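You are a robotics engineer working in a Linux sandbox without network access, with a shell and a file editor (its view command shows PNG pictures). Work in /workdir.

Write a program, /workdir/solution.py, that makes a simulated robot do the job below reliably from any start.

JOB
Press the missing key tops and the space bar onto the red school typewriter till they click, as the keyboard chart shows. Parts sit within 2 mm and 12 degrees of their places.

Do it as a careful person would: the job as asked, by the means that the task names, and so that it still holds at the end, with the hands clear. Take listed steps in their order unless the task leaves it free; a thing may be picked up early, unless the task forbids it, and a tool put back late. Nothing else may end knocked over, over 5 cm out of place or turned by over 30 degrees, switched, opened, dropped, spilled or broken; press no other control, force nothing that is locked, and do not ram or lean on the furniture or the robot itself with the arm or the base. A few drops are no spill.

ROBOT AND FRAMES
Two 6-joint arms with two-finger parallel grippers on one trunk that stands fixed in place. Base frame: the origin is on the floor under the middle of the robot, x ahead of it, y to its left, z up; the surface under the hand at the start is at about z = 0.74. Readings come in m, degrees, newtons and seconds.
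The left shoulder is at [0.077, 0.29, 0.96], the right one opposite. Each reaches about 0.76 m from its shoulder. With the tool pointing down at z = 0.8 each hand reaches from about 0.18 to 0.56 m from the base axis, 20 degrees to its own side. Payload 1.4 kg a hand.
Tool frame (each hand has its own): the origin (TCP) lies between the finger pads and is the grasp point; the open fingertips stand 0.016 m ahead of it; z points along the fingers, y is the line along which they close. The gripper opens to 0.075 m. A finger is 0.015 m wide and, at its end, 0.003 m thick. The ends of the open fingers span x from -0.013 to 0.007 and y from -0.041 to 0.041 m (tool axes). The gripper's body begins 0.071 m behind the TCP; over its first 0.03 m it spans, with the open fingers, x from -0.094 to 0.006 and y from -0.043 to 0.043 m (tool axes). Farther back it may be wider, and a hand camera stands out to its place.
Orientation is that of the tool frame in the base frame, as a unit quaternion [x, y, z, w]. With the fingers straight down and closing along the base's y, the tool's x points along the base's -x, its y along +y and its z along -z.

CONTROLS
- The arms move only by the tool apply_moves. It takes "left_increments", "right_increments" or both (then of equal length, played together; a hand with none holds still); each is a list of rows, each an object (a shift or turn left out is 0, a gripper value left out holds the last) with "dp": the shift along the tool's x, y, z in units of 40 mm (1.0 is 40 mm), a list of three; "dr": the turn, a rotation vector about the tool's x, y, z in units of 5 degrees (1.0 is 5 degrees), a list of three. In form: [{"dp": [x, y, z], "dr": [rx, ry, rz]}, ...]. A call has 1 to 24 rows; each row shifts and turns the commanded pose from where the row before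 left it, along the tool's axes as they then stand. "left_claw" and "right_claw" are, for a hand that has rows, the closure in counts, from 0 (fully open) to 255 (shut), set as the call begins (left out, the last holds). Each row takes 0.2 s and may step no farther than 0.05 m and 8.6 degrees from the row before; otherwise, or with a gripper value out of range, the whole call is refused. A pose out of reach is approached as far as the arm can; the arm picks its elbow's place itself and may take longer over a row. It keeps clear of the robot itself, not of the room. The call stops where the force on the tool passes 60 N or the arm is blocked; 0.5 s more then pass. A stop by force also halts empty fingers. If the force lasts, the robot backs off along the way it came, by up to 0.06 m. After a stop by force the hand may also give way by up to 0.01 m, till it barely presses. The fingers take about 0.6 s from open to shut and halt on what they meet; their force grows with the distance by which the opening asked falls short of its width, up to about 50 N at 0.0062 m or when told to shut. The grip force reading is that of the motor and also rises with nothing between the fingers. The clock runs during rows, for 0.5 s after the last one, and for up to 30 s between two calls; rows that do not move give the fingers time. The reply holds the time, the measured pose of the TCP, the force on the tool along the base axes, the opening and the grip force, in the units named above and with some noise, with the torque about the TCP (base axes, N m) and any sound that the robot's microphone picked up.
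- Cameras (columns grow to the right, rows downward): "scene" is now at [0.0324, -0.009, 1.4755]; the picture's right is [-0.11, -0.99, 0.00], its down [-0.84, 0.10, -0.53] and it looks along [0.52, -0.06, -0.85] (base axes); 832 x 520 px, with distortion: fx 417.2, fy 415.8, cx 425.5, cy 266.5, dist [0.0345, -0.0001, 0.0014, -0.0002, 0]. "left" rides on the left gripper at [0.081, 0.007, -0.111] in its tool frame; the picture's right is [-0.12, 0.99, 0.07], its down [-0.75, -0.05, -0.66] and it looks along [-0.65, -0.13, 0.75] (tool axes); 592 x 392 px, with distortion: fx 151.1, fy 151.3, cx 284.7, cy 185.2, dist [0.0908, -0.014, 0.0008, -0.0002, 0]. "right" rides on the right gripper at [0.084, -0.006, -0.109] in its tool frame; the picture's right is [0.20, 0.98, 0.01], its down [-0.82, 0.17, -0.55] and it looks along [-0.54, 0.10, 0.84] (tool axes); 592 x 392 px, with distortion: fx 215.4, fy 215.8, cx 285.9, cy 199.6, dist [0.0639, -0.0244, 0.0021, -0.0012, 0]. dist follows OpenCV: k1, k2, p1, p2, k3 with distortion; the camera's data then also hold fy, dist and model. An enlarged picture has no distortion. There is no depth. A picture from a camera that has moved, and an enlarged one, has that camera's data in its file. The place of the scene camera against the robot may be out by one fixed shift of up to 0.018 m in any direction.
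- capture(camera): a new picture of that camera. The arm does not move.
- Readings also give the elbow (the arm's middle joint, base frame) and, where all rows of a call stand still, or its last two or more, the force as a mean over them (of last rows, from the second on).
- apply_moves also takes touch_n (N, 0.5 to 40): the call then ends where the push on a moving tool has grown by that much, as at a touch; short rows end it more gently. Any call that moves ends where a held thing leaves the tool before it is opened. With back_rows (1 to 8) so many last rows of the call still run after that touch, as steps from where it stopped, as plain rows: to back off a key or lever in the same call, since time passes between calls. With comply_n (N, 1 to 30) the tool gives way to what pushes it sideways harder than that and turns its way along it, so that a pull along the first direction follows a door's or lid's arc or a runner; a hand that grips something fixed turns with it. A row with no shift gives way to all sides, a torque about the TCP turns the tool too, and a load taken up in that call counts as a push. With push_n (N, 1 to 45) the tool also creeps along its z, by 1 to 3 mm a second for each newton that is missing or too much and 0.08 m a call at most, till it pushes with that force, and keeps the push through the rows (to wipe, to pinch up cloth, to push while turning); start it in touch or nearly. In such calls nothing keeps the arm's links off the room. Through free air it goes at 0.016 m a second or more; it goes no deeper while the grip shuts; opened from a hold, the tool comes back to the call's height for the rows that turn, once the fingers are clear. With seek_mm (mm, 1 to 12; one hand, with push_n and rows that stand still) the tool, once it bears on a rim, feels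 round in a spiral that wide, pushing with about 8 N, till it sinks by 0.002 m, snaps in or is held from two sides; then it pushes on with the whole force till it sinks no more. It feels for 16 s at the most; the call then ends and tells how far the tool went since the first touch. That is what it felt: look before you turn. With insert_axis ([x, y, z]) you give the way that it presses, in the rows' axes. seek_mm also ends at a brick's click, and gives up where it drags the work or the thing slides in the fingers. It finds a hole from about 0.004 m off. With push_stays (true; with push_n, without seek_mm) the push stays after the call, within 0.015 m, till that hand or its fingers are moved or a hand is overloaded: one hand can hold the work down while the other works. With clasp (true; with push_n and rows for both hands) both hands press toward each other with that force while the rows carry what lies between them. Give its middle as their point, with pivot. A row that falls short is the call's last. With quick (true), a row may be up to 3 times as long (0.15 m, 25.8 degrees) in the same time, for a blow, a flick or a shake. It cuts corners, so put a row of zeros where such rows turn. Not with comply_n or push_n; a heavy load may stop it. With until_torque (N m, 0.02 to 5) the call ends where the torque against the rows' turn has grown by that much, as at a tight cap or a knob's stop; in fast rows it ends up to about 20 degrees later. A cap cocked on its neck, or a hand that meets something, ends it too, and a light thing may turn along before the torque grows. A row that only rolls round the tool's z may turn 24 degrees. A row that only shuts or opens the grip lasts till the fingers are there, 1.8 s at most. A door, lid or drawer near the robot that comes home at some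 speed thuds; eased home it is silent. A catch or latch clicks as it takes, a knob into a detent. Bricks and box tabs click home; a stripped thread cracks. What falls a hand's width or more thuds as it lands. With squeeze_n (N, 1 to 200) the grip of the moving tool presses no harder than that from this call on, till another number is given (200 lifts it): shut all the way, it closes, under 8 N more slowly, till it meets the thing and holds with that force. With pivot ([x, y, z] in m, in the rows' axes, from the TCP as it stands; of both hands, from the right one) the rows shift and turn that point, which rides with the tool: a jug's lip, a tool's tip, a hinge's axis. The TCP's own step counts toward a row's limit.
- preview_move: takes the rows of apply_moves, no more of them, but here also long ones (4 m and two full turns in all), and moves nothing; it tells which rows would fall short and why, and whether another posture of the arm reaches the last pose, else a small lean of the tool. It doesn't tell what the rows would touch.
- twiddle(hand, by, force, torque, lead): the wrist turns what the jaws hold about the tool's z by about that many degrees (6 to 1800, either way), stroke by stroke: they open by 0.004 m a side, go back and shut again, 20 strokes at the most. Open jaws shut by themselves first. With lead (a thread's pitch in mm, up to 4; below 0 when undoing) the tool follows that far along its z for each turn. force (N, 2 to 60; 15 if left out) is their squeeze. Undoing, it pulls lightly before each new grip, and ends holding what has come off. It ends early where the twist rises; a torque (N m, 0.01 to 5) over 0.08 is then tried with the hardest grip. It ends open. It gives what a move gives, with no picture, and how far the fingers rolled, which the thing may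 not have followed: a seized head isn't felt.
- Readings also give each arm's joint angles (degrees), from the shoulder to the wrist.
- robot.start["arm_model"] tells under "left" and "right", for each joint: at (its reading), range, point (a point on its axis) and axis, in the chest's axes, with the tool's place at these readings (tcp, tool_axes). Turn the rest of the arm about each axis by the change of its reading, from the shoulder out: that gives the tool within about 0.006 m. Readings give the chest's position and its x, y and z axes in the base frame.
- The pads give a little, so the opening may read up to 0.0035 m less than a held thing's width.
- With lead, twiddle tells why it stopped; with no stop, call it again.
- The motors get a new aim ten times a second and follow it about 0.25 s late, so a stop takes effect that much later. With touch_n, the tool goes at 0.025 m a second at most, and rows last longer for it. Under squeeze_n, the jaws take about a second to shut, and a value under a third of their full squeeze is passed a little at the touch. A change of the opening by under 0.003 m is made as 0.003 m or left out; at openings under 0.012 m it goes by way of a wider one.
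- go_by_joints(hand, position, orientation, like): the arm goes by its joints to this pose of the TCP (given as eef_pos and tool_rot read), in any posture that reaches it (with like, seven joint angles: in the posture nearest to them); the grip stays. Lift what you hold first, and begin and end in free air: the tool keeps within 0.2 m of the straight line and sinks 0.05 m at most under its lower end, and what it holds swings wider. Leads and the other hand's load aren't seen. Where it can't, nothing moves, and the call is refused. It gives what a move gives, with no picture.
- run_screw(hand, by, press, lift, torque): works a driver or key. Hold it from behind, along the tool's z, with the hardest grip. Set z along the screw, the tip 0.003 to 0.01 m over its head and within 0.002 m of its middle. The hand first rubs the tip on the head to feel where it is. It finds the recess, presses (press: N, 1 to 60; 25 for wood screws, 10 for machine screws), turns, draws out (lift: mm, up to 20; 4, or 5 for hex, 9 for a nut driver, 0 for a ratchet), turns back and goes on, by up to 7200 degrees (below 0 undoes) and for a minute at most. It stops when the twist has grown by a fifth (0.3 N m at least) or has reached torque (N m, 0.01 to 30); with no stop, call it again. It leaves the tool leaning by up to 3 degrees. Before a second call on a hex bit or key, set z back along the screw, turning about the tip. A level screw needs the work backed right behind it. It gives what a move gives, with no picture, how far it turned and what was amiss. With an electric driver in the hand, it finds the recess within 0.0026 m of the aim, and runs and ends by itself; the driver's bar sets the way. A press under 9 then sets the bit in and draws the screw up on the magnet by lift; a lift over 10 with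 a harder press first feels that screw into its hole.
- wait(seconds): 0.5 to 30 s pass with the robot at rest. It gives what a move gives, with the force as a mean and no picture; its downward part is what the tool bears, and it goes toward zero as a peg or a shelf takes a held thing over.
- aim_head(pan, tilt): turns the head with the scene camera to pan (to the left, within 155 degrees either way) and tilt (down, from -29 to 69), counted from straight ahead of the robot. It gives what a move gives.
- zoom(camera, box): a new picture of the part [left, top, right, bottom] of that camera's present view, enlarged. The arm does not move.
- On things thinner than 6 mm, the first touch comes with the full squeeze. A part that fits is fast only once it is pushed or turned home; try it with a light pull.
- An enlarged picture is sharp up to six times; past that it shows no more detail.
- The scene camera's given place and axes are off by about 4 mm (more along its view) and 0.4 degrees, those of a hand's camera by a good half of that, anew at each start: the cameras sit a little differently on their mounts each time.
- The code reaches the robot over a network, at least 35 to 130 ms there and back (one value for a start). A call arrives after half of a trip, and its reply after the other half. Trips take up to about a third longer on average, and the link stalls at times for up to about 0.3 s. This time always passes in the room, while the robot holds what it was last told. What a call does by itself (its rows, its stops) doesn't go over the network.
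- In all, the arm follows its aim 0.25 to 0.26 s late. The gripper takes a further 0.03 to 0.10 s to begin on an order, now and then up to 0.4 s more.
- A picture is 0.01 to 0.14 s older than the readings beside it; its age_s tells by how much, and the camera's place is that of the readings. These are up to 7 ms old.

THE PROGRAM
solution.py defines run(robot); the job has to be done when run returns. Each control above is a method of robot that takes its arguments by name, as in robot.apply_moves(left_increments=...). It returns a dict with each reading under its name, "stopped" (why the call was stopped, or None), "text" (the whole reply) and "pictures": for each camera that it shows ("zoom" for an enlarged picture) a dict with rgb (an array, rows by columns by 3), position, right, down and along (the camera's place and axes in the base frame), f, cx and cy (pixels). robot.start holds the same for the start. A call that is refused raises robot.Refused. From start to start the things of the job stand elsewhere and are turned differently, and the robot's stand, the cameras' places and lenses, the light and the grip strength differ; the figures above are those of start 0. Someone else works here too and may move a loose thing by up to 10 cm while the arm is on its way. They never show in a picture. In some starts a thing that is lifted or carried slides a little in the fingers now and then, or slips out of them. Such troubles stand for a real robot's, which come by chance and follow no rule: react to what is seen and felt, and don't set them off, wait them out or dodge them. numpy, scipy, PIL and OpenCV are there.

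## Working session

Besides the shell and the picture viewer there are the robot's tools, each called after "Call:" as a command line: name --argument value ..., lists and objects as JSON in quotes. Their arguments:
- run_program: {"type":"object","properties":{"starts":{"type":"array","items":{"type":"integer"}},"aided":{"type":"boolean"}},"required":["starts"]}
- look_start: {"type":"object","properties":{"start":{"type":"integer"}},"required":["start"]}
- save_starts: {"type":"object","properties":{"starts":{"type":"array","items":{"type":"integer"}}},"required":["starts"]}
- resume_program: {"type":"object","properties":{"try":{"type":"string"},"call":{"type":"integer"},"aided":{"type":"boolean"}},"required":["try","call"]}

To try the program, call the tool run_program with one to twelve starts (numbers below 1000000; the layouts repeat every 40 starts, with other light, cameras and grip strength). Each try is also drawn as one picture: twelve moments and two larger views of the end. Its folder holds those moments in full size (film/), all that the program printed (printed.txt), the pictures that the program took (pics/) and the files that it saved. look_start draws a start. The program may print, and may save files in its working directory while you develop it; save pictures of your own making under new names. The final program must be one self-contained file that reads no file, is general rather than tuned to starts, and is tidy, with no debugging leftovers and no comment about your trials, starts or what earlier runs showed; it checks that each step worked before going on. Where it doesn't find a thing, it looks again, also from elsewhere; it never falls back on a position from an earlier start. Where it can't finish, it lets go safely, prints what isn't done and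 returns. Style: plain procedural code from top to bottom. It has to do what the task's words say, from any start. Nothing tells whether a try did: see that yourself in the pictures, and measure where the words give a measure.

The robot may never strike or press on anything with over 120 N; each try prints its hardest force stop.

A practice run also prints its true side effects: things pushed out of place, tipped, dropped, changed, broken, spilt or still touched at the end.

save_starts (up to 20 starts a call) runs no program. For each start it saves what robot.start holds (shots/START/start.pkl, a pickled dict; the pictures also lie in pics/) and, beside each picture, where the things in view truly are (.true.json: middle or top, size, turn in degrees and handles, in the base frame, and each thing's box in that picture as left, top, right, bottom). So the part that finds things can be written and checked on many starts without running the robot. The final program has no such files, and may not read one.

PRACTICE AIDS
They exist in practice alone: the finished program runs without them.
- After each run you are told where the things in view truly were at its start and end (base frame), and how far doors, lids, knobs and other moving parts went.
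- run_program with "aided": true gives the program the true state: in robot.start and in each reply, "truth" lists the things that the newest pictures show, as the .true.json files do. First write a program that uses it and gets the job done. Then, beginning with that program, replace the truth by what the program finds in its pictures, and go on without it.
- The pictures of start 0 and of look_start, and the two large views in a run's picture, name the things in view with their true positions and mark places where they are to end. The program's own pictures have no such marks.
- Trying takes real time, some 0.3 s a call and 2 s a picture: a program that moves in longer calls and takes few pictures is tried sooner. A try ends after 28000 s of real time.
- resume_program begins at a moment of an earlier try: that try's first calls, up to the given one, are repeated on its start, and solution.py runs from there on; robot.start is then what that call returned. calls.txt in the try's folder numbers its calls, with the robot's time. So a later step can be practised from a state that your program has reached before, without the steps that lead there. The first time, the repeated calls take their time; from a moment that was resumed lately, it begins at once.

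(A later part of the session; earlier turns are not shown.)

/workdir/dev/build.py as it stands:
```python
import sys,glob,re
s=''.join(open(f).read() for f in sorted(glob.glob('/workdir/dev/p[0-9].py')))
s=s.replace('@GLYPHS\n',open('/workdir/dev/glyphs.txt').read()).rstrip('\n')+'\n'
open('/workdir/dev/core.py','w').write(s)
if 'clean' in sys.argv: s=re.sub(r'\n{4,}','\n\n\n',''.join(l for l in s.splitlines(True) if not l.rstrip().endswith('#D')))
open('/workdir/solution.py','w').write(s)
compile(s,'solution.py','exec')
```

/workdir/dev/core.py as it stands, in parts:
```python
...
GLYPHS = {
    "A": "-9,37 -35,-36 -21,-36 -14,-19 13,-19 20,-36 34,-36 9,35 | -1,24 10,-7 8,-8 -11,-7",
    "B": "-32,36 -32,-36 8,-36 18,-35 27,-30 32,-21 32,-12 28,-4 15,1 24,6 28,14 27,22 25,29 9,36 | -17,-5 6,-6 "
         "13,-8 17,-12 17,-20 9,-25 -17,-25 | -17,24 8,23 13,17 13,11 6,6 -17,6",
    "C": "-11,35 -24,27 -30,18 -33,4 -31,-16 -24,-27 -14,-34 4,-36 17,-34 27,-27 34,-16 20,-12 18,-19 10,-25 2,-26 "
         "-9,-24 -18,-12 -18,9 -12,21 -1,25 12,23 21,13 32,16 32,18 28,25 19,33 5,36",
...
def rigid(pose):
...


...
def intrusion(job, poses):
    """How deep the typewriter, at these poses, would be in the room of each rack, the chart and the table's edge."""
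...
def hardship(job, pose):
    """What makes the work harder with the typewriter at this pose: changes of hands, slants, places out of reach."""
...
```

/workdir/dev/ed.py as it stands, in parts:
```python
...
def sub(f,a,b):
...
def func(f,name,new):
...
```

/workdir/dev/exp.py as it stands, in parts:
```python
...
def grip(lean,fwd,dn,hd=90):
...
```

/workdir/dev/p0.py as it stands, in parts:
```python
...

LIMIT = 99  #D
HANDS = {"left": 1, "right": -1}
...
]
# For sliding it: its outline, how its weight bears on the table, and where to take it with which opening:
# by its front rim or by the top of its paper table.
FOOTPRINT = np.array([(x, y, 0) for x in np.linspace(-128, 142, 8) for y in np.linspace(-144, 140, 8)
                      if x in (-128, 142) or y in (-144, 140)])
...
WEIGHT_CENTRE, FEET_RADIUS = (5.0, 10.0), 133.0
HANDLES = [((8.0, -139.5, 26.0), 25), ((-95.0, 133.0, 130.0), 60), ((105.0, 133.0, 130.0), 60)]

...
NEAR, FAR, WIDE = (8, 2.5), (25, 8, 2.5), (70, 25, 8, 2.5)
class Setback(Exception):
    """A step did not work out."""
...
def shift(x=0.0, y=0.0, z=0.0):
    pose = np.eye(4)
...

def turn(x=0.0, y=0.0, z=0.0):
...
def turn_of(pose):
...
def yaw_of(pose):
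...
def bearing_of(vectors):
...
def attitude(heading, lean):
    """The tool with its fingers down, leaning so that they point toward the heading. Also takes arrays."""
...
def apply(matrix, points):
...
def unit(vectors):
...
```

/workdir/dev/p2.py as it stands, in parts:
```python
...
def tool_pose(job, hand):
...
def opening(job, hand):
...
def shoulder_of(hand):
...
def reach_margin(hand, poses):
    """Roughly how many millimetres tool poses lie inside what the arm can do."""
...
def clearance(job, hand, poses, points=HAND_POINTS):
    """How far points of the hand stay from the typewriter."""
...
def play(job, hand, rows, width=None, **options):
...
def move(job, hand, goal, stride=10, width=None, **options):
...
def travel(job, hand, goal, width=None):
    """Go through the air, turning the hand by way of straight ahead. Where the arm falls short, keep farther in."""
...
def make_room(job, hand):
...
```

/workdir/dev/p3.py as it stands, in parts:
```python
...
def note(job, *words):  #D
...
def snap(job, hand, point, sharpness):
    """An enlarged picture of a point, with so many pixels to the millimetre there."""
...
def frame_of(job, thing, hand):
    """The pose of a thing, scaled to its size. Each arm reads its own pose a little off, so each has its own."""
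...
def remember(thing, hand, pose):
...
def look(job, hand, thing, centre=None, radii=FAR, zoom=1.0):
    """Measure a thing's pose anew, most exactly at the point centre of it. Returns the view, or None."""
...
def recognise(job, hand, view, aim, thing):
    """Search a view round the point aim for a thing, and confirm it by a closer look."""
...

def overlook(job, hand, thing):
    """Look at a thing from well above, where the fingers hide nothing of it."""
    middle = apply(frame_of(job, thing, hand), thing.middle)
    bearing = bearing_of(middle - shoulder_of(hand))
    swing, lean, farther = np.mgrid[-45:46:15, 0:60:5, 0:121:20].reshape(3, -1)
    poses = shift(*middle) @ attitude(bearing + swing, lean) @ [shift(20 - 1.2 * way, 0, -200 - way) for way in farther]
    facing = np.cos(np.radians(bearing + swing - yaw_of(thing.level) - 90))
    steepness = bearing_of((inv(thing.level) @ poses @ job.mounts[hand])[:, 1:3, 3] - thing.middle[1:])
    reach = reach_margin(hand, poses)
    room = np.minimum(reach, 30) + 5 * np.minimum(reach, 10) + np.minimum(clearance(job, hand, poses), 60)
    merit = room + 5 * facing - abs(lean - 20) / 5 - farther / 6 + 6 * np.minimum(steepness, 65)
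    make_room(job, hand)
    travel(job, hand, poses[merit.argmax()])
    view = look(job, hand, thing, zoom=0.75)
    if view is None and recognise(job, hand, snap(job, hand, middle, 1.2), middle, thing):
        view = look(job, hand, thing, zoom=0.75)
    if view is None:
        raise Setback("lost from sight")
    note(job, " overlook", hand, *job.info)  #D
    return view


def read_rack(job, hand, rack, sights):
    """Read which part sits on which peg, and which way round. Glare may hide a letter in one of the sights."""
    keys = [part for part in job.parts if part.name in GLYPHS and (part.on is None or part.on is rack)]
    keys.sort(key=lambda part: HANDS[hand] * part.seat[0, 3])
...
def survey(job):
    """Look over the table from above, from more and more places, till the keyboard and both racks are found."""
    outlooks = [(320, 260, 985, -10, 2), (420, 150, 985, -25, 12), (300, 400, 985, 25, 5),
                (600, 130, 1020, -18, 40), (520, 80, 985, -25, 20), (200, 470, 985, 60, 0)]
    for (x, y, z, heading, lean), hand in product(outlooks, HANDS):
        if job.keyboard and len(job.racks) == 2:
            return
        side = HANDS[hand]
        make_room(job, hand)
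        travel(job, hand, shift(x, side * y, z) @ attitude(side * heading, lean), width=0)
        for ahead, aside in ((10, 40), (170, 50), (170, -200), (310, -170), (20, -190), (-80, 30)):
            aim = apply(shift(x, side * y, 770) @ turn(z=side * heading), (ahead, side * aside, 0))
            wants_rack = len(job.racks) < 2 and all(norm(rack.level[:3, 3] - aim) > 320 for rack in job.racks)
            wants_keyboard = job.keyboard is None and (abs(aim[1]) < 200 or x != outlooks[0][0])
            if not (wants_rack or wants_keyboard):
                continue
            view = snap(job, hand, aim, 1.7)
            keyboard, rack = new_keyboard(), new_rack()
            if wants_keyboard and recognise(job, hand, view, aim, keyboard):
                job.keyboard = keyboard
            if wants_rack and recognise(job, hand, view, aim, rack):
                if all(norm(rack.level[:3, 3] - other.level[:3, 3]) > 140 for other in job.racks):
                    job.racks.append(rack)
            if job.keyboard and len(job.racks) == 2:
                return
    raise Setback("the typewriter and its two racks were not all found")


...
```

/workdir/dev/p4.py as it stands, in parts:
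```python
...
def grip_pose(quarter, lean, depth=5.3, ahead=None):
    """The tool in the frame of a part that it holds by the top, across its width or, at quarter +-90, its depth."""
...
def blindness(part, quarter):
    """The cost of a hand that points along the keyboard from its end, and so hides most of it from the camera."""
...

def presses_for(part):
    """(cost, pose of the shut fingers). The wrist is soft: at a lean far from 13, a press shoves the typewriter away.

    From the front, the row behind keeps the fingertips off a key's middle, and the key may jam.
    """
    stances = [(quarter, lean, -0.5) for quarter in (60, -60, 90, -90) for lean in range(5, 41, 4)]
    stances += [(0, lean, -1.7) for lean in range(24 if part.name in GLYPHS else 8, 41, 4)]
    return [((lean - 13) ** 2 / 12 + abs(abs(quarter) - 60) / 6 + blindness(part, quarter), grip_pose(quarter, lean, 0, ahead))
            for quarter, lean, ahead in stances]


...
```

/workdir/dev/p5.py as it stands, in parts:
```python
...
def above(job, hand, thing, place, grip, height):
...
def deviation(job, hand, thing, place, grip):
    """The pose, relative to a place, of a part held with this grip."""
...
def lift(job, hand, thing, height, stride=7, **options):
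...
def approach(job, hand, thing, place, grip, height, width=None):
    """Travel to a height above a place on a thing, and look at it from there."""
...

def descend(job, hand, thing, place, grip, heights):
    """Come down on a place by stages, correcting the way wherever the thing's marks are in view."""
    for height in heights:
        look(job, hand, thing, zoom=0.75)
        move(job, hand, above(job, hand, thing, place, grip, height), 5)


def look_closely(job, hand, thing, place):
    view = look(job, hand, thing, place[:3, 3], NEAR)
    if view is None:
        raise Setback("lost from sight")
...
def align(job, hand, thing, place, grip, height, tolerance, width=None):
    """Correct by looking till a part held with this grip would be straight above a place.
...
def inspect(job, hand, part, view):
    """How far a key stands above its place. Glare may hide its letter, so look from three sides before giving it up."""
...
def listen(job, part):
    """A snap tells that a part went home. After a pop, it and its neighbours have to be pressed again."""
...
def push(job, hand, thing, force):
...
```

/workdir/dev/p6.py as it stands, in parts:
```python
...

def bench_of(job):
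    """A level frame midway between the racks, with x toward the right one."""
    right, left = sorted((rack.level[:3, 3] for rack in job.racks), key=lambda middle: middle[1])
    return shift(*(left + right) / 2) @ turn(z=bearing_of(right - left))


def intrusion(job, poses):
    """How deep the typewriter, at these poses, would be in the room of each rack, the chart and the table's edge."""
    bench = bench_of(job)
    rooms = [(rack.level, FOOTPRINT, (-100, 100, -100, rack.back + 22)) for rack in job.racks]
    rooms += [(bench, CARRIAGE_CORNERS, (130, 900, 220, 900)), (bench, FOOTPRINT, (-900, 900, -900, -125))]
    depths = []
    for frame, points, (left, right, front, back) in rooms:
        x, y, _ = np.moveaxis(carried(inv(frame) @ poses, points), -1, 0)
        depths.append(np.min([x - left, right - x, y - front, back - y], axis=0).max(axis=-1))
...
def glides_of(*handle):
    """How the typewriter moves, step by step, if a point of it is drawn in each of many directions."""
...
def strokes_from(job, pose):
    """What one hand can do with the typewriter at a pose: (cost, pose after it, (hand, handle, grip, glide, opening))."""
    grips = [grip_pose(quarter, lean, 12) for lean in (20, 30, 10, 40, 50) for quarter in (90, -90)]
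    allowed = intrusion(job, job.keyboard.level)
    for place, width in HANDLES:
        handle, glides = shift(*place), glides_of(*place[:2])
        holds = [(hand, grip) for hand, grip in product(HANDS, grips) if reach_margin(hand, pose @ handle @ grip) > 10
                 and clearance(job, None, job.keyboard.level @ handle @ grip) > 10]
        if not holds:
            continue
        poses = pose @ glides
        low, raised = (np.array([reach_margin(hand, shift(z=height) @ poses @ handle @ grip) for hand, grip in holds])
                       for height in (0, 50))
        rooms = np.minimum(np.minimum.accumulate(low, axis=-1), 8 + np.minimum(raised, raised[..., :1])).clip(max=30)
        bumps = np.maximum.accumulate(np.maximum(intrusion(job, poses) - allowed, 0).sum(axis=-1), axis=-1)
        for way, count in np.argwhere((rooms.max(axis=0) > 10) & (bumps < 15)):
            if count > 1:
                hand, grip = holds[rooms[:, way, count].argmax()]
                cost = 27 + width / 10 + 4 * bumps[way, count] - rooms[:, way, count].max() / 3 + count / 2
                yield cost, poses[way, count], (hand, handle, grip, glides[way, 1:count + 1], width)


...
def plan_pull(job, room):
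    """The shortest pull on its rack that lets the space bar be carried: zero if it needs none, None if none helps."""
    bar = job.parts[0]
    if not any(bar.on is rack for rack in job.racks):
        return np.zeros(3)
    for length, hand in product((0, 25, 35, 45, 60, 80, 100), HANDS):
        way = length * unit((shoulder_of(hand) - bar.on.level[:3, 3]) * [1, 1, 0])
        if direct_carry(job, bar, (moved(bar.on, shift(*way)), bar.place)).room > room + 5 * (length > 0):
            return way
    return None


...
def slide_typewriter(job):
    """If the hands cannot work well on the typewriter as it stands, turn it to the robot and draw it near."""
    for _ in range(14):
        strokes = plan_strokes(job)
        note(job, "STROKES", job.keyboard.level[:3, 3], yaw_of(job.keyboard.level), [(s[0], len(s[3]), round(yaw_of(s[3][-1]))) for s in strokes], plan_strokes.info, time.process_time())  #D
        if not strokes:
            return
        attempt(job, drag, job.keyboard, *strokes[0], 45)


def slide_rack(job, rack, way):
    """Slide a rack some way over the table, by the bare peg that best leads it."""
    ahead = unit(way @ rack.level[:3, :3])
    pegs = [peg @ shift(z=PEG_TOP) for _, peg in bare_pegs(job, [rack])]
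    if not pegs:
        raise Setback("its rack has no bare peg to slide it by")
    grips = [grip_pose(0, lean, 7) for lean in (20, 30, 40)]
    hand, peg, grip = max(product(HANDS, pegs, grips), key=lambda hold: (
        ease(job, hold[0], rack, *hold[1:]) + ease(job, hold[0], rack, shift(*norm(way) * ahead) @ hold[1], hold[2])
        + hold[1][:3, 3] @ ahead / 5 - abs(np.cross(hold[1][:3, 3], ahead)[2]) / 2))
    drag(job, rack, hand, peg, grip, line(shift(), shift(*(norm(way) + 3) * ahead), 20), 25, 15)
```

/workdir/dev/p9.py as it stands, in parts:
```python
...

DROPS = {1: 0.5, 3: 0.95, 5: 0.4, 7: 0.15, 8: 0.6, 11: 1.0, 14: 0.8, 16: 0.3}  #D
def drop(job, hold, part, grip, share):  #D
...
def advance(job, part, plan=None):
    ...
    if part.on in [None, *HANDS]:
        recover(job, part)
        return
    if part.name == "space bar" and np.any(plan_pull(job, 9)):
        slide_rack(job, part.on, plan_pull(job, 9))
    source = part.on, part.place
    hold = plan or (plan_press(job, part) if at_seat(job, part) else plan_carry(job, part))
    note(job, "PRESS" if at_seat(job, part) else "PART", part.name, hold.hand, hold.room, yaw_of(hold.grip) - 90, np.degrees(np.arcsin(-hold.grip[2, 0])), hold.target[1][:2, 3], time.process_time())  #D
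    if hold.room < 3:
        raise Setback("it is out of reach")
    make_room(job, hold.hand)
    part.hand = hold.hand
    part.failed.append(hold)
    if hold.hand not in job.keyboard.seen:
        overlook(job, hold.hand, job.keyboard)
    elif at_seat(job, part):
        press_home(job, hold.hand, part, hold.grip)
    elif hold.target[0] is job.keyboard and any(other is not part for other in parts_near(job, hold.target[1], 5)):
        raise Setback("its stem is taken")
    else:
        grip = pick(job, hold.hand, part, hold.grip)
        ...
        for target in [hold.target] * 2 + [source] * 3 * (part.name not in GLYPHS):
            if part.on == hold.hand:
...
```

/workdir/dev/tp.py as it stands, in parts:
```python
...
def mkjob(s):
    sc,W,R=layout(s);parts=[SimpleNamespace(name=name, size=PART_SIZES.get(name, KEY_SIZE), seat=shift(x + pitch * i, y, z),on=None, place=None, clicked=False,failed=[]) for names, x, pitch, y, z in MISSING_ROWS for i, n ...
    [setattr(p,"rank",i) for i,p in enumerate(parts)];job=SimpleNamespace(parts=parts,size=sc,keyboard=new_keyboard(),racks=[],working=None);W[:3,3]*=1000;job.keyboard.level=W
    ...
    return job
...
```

```bash
cd /workdir/dev && cat > e29.py <<'E'
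from ed import *
# presses
func('p4.py','presses_for','''
def presses_for(part):
    """(cost, pose of the shut fingers). The wrist is soft: at a lean far from 13, a press shoves the typewriter away."""
    stances = [(quarter, lean, 0.6) for quarter in (60, -60, 90, -90) for lean in range(5, 41, 4)]
    stances += [(0, lean, -1.1) for lean in range(24 if part.name in GLYPHS else 8, 41, 4)]
    return [((lean - 13) ** 2 / 12 + 12 * (quarter != 0) + abs(quarter) / 30 + blindness(part, quarter),
             grip_pose(quarter, lean, 0, ahead)) for quarter, lean, ahead in stances]
''')
func('p5.py','press_home','''
def touch_middle(job, hand, part, tips):
    """Set the fingertips on a part's middle, for a press beside it would jam the part. Returns how high they stop."""
    drift = np.zeros(2)
    for _ in range(3):
        align(job, hand, job.keyboard, part.seat, shift(*-drift) @ tips, 6, (1.1, 1.1, 3, 4, 4, 4))
        push(job, hand, job.keyboard, 8)
        seen = look(job, hand, job.keyboard, part.seat[:3, 3], NEAR)
        off = deviation(job, hand, job.keyboard, part.seat, tips)[:3, 3] * bool(seen)
        note(job, " touched", off, job.now[hand + "_force"], *job.info)  #D
        listen(job, part)
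        if part.clicked or abs(off[2]) > 3.5 or norm(off[:2]) < 1.5 + norm(drift) / 2:
            return off[2]
        drift += 0.7 * off[:2]
        lift(job, hand, job.keyboard, 14)
    raise Setback("the fingertips could not be set on its middle")


def press_home(job, hand, part, tips):
    """Press a part that sits on its stem with the shut fingertips, harder and harder, till it clicks."""
    keyboard, lettered = job.keyboard, part.name in GLYPHS
    view = approach(job, hand, keyboard, part.seat, tips, 22, width=0)
    if lettered:
        part.clicked = inspect(job, hand, part, view) < (0.8 if part.clicked else 0.4)
    if not part.clicked:
        height = touch_middle(job, hand, part, tips)
        for force in (20, 30, 40, 45):
            if part.clicked or abs(height) > 3.5:
                break
            push(job, hand, keyboard, force)
            listen(job, part)
            note(job, " pushed", deviation(job, hand, keyboard, part.seat, tips)[:3, 3], job.now[hand + "_force"], force)  #D
        lift(job, hand, keyboard, 12 + force, 10)
        listen(job, part)
        if abs(height) > 3.5:
            part.on, part.place = (keyboard, part.seat @ shift(z=height)) if height > 0 else (None, tool_pose(job, hand))
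            raise Setback("it does not sit on its stem")
        move(job, hand, above(job, hand, keyboard, part.seat, tips, 22))
        if lettered:
            part.clicked = inspect(job, hand, part, look_closely(job, hand, keyboard, part.seat)) < (0.8 if part.clicked else 0.4)
    note(job, " SEATED", part.name.split()[-1], part.clicked)  #D
    part.pressed = part.clicked
    if not part.pressed:
        raise Setback("it did not click")
''')
# handles
sub('p0.py','''# For sliding it: its outline, how its weight bears on the table, and where to take it with which opening:
# by its front rim or by the top of its paper table.
''','''# For sliding it: its outline and how its weight bears on the table.
''')
sub('p0.py','HANDLES = [((8.0, -139.5, 26.0), 25), ((-95.0, 133.0, 130.0), 60), ((105.0, 133.0, 130.0), 60)]',
'''# Where to take it, by the front rim or the paper table: place, slant, opening on the way, least opening of a good hold.
HANDLES = [((8.0, -139.5, 26.0), 0, 25, 2), ((-95.0, 137.0, 130.0), -15, 60, 17), ((105.0, 137.0, 130.0), -15, 60, 17)]''')
sub('p6.py','''(hand, handle, grip, glide, opening))."""''','''what drag needs)."""''')
sub('p6.py','''    for place, width in HANDLES:
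        handle, glides = shift(*place), glides_of(*place[:2])''','''    for place, slant, width, thickness in HANDLES:
        handle, glides = shift(*place) @ turn(x=slant), glides_of(*place[:2])''')
sub('p6.py','glides[way, 1:count + 1], width)','glides[way, 1:count + 1], width, thickness)')
func('p6.py','haul','''
def take_hold(job, hand, thing, thickness):
    """Close the fingers on a handle, and work them down it till they span its thickness or get no deeper."""
    for _ in range(4):
        before = tool_pose(job, hand)
        play(job, hand, [{}] * 6, 0, squeeze_n=6)
        note(job, " hold", opening(job, hand), (inv(before) @ tool_pose(job, hand))[:3, 3], job.now[hand + "_force"])  #D
        if opening(job, hand) > thickness or job.now[hand + "_force"][2] > 10:
            return
        centred = tool_pose(job, hand)[:3, 3] - before[:3, 3]
        play(job, hand, [{}] * 4, opening(job, hand) + 26)
        move(job, hand, shift(*centred - 8 * unit(frame_of(job, thing, hand)[:3, 2])) @ tool_pose(job, hand), 4)
    play(job, hand, [{}] * 6, 0, squeeze_n=6)


def haul(job, hand, thing, glide, squeeze):
    """Bring the gripped thing along a glide. The arm is soft, so its aim has to run ahead, and is taken back at the end."""
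    aim = start = tool_pose(job, hand)
    way = [start] + [thing.level @ step @ inv(thing.level) @ start for step in glide]
    held = inv(start) @ thing.seen[hand]
    play(job, hand, [{}] * 3, 0, squeeze_n=squeeze)
    for _ in range(len(way) + 4):
        reached = tool_pose(job, hand)
        aim = reached if job.now["stopped"] else aim
        ahead = way[1 + np.argmin([norm((pose - reached)[:3, 3]) for pose in way]):]
        note(job, " haul", len(ahead), (aim - reached)[:3, 3], turn_of(inv(aim) @ reached), opening(job, hand), job.now[hand + "_force"])  #D
        if opening(job, hand) < 2:
            break
        remember(thing, hand, reached @ held)
        if not ahead or "limit" in str(job.now["stopped"]) or norm((aim - reached)[:3, 3]) > 100:
            break
        aim = aim @ inv(reached) @ ahead[0]
        move(job, hand, ahead[0], 11)
    if not job.now["stopped"]:
        move(job, hand, tool_pose(job, hand) @ inv(aim) @ tool_pose(job, hand))
    if opening(job, hand) > 2:
        remember(thing, hand, tool_pose(job, hand) @ held)
''')
func('p6.py','drag','''
def drag(job, thing, hand, handle, grip, glide, width, thickness, squeeze):
    """Take a thing by a handle and slide it over the table through the poses of a glide."""
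    overlook(job, hand, thing)
    travel(job, hand, above(job, hand, thing, handle, grip, 80 - handle[2, 3] / 4), width)
    descend(job, hand, thing, handle, grip, (45, 30, 20, 8, 0, 0))
    snap(job, hand, tool_pose(job, hand)[:3, 3], 2)  #D
    before = apply(thing.level, thing.middle)
    note(job, " at handle", yaw_of(grip) - 90, np.degrees(np.arcsin(-grip[2, 0])), deviation(job, hand, thing, handle, grip)[:3, 3], job.now[hand + "_force"], *job.info)  #D
    take_hold(job, hand, thing, thickness)
    snap(job, hand, tool_pose(job, hand)[:3, 3], 3)  #D
    held = 2 < opening(job, hand) < 0.8 * width
    if held:
        haul(job, hand, thing, glide, squeeze)
        note(job, " eased", opening(job, hand), job.now[hand + "_force"], job.now[hand + "_wrist_torque"])  #D
    play(job, hand, [{}] * 4, opening(job, hand) + 16)
    lift(job, hand, thing, 80 - handle[2, 3] / 4)
    overlook(job, hand, thing)
    note(job, " slid", thing.level[:3, 3], yaw_of(thing.level), *job.info, *[(t["centre"], t["yaw"]) for t in job.truth or [] if "typew" in t["name"]])  #D
    thing.slid = thing.slid + (apply(thing.level, thing.middle) - before) * [1, 1, 0]
    if not held:
        raise Setback("the fingers found no hold to slide it by")
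''')
sub('p6.py','20), 25, 15)','20), 25, 2, 15)')
sub('p6.py','*strokes[0], 45)','*strokes[0], 35)')
sub('p6.py','''    for length, hand in product((0, 25, 35, 45, 60, 80, 100), HANDS):
        way = length * unit((shoulder_of(hand) - bar.on.level[:3, 3]) * [1, 1, 0])
''','''    shoulders = sorted(((shoulder_of(hand) - bar.on.level[:3, 3]) * [1, 1, 0] for hand in HANDS), key=norm)
    for shoulder, length in product(shoulders, (0, 25, 35, 45, 60, 80, 100)):
        way = length * unit(shoulder)
''')
func('p5.py','descend','''
def descend(job, hand, thing, place, grip, heights):
    """Come down on a place by stages, correcting the way wherever the thing's marks are in view, till something bears."""
    for height in heights:
        look(job, hand, thing, zoom=0.75)
        move(job, hand, above(job, hand, thing, place, grip, height), 5)
        if job.now["stopped"] or job.now[hand + "_force"][2] > 10:
            note(job, " blocked at", height, job.now[hand + "_force"])  #D
            return
''')
func('p3.py','overlook','''
def overlook(job, hand, thing):
    """Look at a thing from well above, where the fingers hide nothing of it; if need be from several places."""
    middle = apply(frame_of(job, thing, hand), thing.middle)
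    bearing = bearing_of(middle - shoulder_of(hand))
    swing, lean, farther = np.mgrid[-45:46:15, 0:60:5, 0:121:20].reshape(3, -1)
    poses = shift(*middle) @ attitude(bearing + swing, lean) @ [shift(20 - 1.2 * way, 0, -200 - way) for way in farther]
    facing = np.cos(np.radians(bearing + swing - yaw_of(thing.level) - 90))
    steepness = bearing_of((inv(thing.level) @ poses @ job.mounts[hand])[:, 1:3, 3] - thing.middle[1:])
    reach = reach_margin(hand, poses)
    room = np.minimum(reach, 30) + 5 * np.minimum(reach, 10) + np.minimum(clearance(job, hand, poses), 60)
    merit = room + 5 * facing - abs(lean - 20) / 5 - farther / 6 + 6 * np.minimum(steepness, 65)
    make_room(job, hand)
    for _ in range(3):
        pose = poses[merit.argmax()]
        travel(job, hand, pose)
        view = look(job, hand, thing, zoom=0.75)
        if view is None and recognise(job, hand, snap(job, hand, middle, 1.2), middle, thing):
            view = look(job, hand, thing, zoom=0.75)
        if view:
            note(job, " overlook", hand, *job.info)  #D
            return view
        merit += np.minimum(norm((poses - pose)[:, :3, 3], axis=1), 90)
    raise Setback("lost from sight")
''')
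func('p2.py','park','''
def bench_of(job):
    """A level frame midway between the racks, with x toward the right one."""
    right, left = sorted((rack.level[:3, 3] for rack in job.racks), key=lambda middle: middle[1])
    return shift(*(left + right) / 2) @ turn(z=bearing_of(right - left))


def park(job, hand):
    """A wall may stand beside the bench, so the hand goes outward only once it is known how the bench runs."""
    bearing = yaw_of(bench_of(job)) + 90 + 28 * HANDS[hand] if len(job.racks) == 2 else 0
    goal = shift(*shoulder_of(hand)) @ turn(z=bearing) @ shift(245, 0, 30) @ attitude(0, 12)
    if norm(goal[:3, 3] - tool_pose(job, hand)[:3, 3]) > 40:
        travel(job, hand, goal)
''')
func('p6.py','bench_of','')
sub('p3.py','''        if job.keyboard and len(job.racks) == 2:
            return
        side = HANDS[hand]
        make_room''','''        side = HANDS[hand]
        if job.keyboard and len(job.racks) == 2:
            return
        if job.keyboard and (x > 450 or norm(job.keyboard.level[:2, 3] - (x, side * y)) > 750):
            continue
        make_room''')
sub('p9.py','''    if hold.room < 3:
        raise''','''    if hold.room < 3 and part.on is not job.keyboard and job.parts[0].pressed and norm(part.on.slid) > 15:
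        slide_rack(job, part.on, -part.on.slid)
    if hold.room < 3:
        raise''')
sub('p9.py','DROPS = {1: 0.5, 3: 0.95, 5: 0.4, 7: 0.15, 8: 0.6, 11: 1.0, 14: 0.8, 16: 0.3}  #D','DROPS = {1: 0.5, 3: 0.95, 5: 0.4, 7: 0.15, 8: 0.6, 11: 1.0, 14: 0.8, 16: 0.3} if 0 else {}  #D')
E
python3 e29.py && python3 build.py && sed -i 's/^    sc,W,R=layout(s);parts/    sc,W,R=layout(s) if s!=17 else (0.97,shift(.369,.444,.74)@turn(z=34)@shift(-.005),dict(left=shift(.039,.497,.76)@turn(z=-44),right=shift(.455,.08,.76)@turn(z=-37)))\n    parts/' tp.py && timeout 550 python3 tp.py 17 19 33 27 3 34
```

```text
Traceback (most recent call last):
  File "/workdir/dev/tp.py", line 20, in <module>
    h,hd,g,gl,_=st[0];I=intrusion(job,P@gl).max(0);P=P@gl[-1];job.keyboard.level=P
    ^^^^^^^^^^^
ValueError: too many values to unpack (expected 5)
```

```bash
cd /workdir/dev && sed -i 's/h,hd,g,gl,_=st/h,hd,g,gl,*_=st/' tp.py && timeout 570 python3 tp.py 17 19 33 27 3 34 14
```

```text
17 1929 | l-95,137 q-90 l30 n9/1>(337,536,88) i9 => 1898 N V Z SH L K G D pull 0 39s
19 8420 | r-95,137 q-90 l20 n7/6>(695,-62,188) i0 | l105,137 q90 l30 n10/5>(562,-87,222) i0 | l105,137 q90 l40 n5/4>(487,-122,235) i6 | l8,-139 q90 l30 n4/3>(466,-82,251) i3 | r105,137 q90 l20 n10/2>(562,-68,-69) i7 | r8,-139 q90 l30 n8/1>(522,-137,-36) i0 => 20  pull 0 33s
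33 7831 | l105,137 q90 l20 n10/5>(443,26,219) i0 | r-95,137 q90 l20 n4/4>(460,-24,232) i0 | l8,-139 q90 l20 n9/3>(371,-30,269) i0 => 50 SH pull 0 16s
27 4732 | l8,-139 q90 l40 n5/3>(620,-2,-67) i0 | r105,137 q90 l50 n4/2>(649,1,-50) i0 | r8,-139 q90 l40 n9/1>(595,-63,-12) i1 => 14  pull 0 12s
3 905 | r105,137 q90 l50 n10/3>(656,42,-53) i29 | l8,-139 q90 l20 n5/2>(580,73,-38) i1 | r8,-139 q90 l40 n10/1>(451,35,-1) i0 => 2  pull 0 9s
34 81 | l-95,137 q-90 l50 n7/1>(566,46,34) i0 => 32  pull 0 7s
14 120 => 120 sp B C X F A pull 0 8s
```

```bash
cd /workdir/dev && python3 - <<'E'
import json,glob
for f in glob.glob('../shots/17/pics/*.true.json')[:3]:
    d=json.load(open(f))
    print([(t['name'][:9],t.get('centre') or t.get('middle'),t.get('yaw')) for t in (d if isinstance(d,list) else d['things']) if 'rack' in t['name'] or 'typew' in t['name']])
from tp import *
job=mkjob(17)
for p in job.parts:
    if p.on is job.racks[1]:
        o=[]
        for q,l in ((90,0),(90,10),(90,20),(0,24),(0,32),(-90,0)):
            g=grip_pose(q,l);P=rigid(frame_of(job,p.on,'left')@p.place)@g
            o.append('q%d/%d:%d,%d,%d'%(q,l,reach_margin('left',P),reach_margin('left',shift(z=30)@P),clearance(job,'left',P)))
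        print(p.name[:2],*o)
print(intrusion(job,job.keyboard.level))
for x,y,yaw in ((369,444,0),(369,444,-44),(369,444,-70),(326,372,-44),(326,372,-70),(350,480,-44),(350,480,-70),(400,520,-44)):
    P=shift(x,y,740)@turn(z=yaw);print(x,y,yaw,round(hardship(job,P)),intrusion(job,P))
E
```

```text
[('red schoo', [0.369, 0.444, 0.808], 34.0), ('key top r', [0.039, 0.497, 0.745], -52.0), ('key top r', [0.46, 0.09, 0.745], -37.0)]
[('red schoo', [0.369, 0.444, 0.808], 34.0), ('key top r', [0.039, 0.497, 0.745], -52.0), ('key top r', [0.46, 0.09, 0.745], -37.0)]
[('red schoo', [0.369, 0.444, 0.808], 34.0), ('key top r', [0.039, 0.497, 0.745], -52.0), ('key top r', [0.46, 0.09, 0.745], -37.0)]
N q90/0:46,46,1 q90/10:16,23,-5 q90/20:-9,4,-15 q0/24:-24,-9,32 q0/32:-40,-40,30 q-90/0:-8,-8,10
V q90/0:-5,31,73 q90/10:-28,-4,69 q90/20:-49,-45,65 q0/24:-69,-58,71 q0/32:-92,-69,82 q-90/0:-64,-64,47
Z q90/0:-68,-22,45 q90/10:-84,-24,42 q90/20:-92,-49,33 q0/24:-123,-63,28 q0/32:-161,-101,45 q-90/0:-82,-52,10
SH q90/0:-11,31,23 q90/10:-34,-4,18 q90/20:-53,-45,14 q0/24:-69,-63,33 q0/32:-98,-75,31 q-90/0:-66,-23,9
L q90/0:52,52,49 q90/10:22,29,35 q90/20:-3,10,24 q0/24:-18,-9,70 q0/32:-34,-34,76 q-90/0:-44,-44,48
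K q90/0:-5,31,-14 q90/10:6,7,-14 q90/20:-9,-9,-17 q0/24:-70,-63,-4 q0/32:-104,-81,-8 q-90/0:-72,-22,-28
G q90/0:-28,-9,13 q90/10:-51,-24,8 q90/20:-65,-32,4 q0/24:-123,-63,4 q0/32:-139,-101,4 q-90/0:-82,-25,-13
D q90/0:-28,-3,63 q90/10:-64,-22,59 q90/20:-105,-45,55 q0/24:-122,-63,42 q0/32:-133,-101,55 q-90/0:-82,-45,19
S q90/0:110,107,47 q90/10:77,80,25 q90/20:45,54,7 q0/24:40,40,72 q0/32:22,24,76 q-90/0:-28,-28,50
[ 0.    0.   13.44  0.  ]
369 444 0 1896 [0. 0. 0. 0.]
369 444 -44 1909 [ 0.    0.   20.02  0.  ]
369 444 -70 1906 [ 0.    0.   33.91  0.  ]
326 372 -44 3866 [ 0.    0.   38.94  0.  ]
326 372 -70 4505 [0. 0. 0. 0.]
350 480 -44 1902 [0. 0. 0. 0.]
350 480 -70 1909 [ 0.    0.   26.99  0.  ]
400 520 -44 1893 [0. 0. 0. 0.]
```

```bash
cd /workdir/dev && sed -i 's/turn(z=-44),right/turn(z=-52),right/' tp.py && sed -i 's/^LIMIT = 99/LIMIT = 0/' p0.py && python3 build.py && grep -n "^LIMIT" ../solution.py
```

```text
21:LIMIT = 0  #D
```

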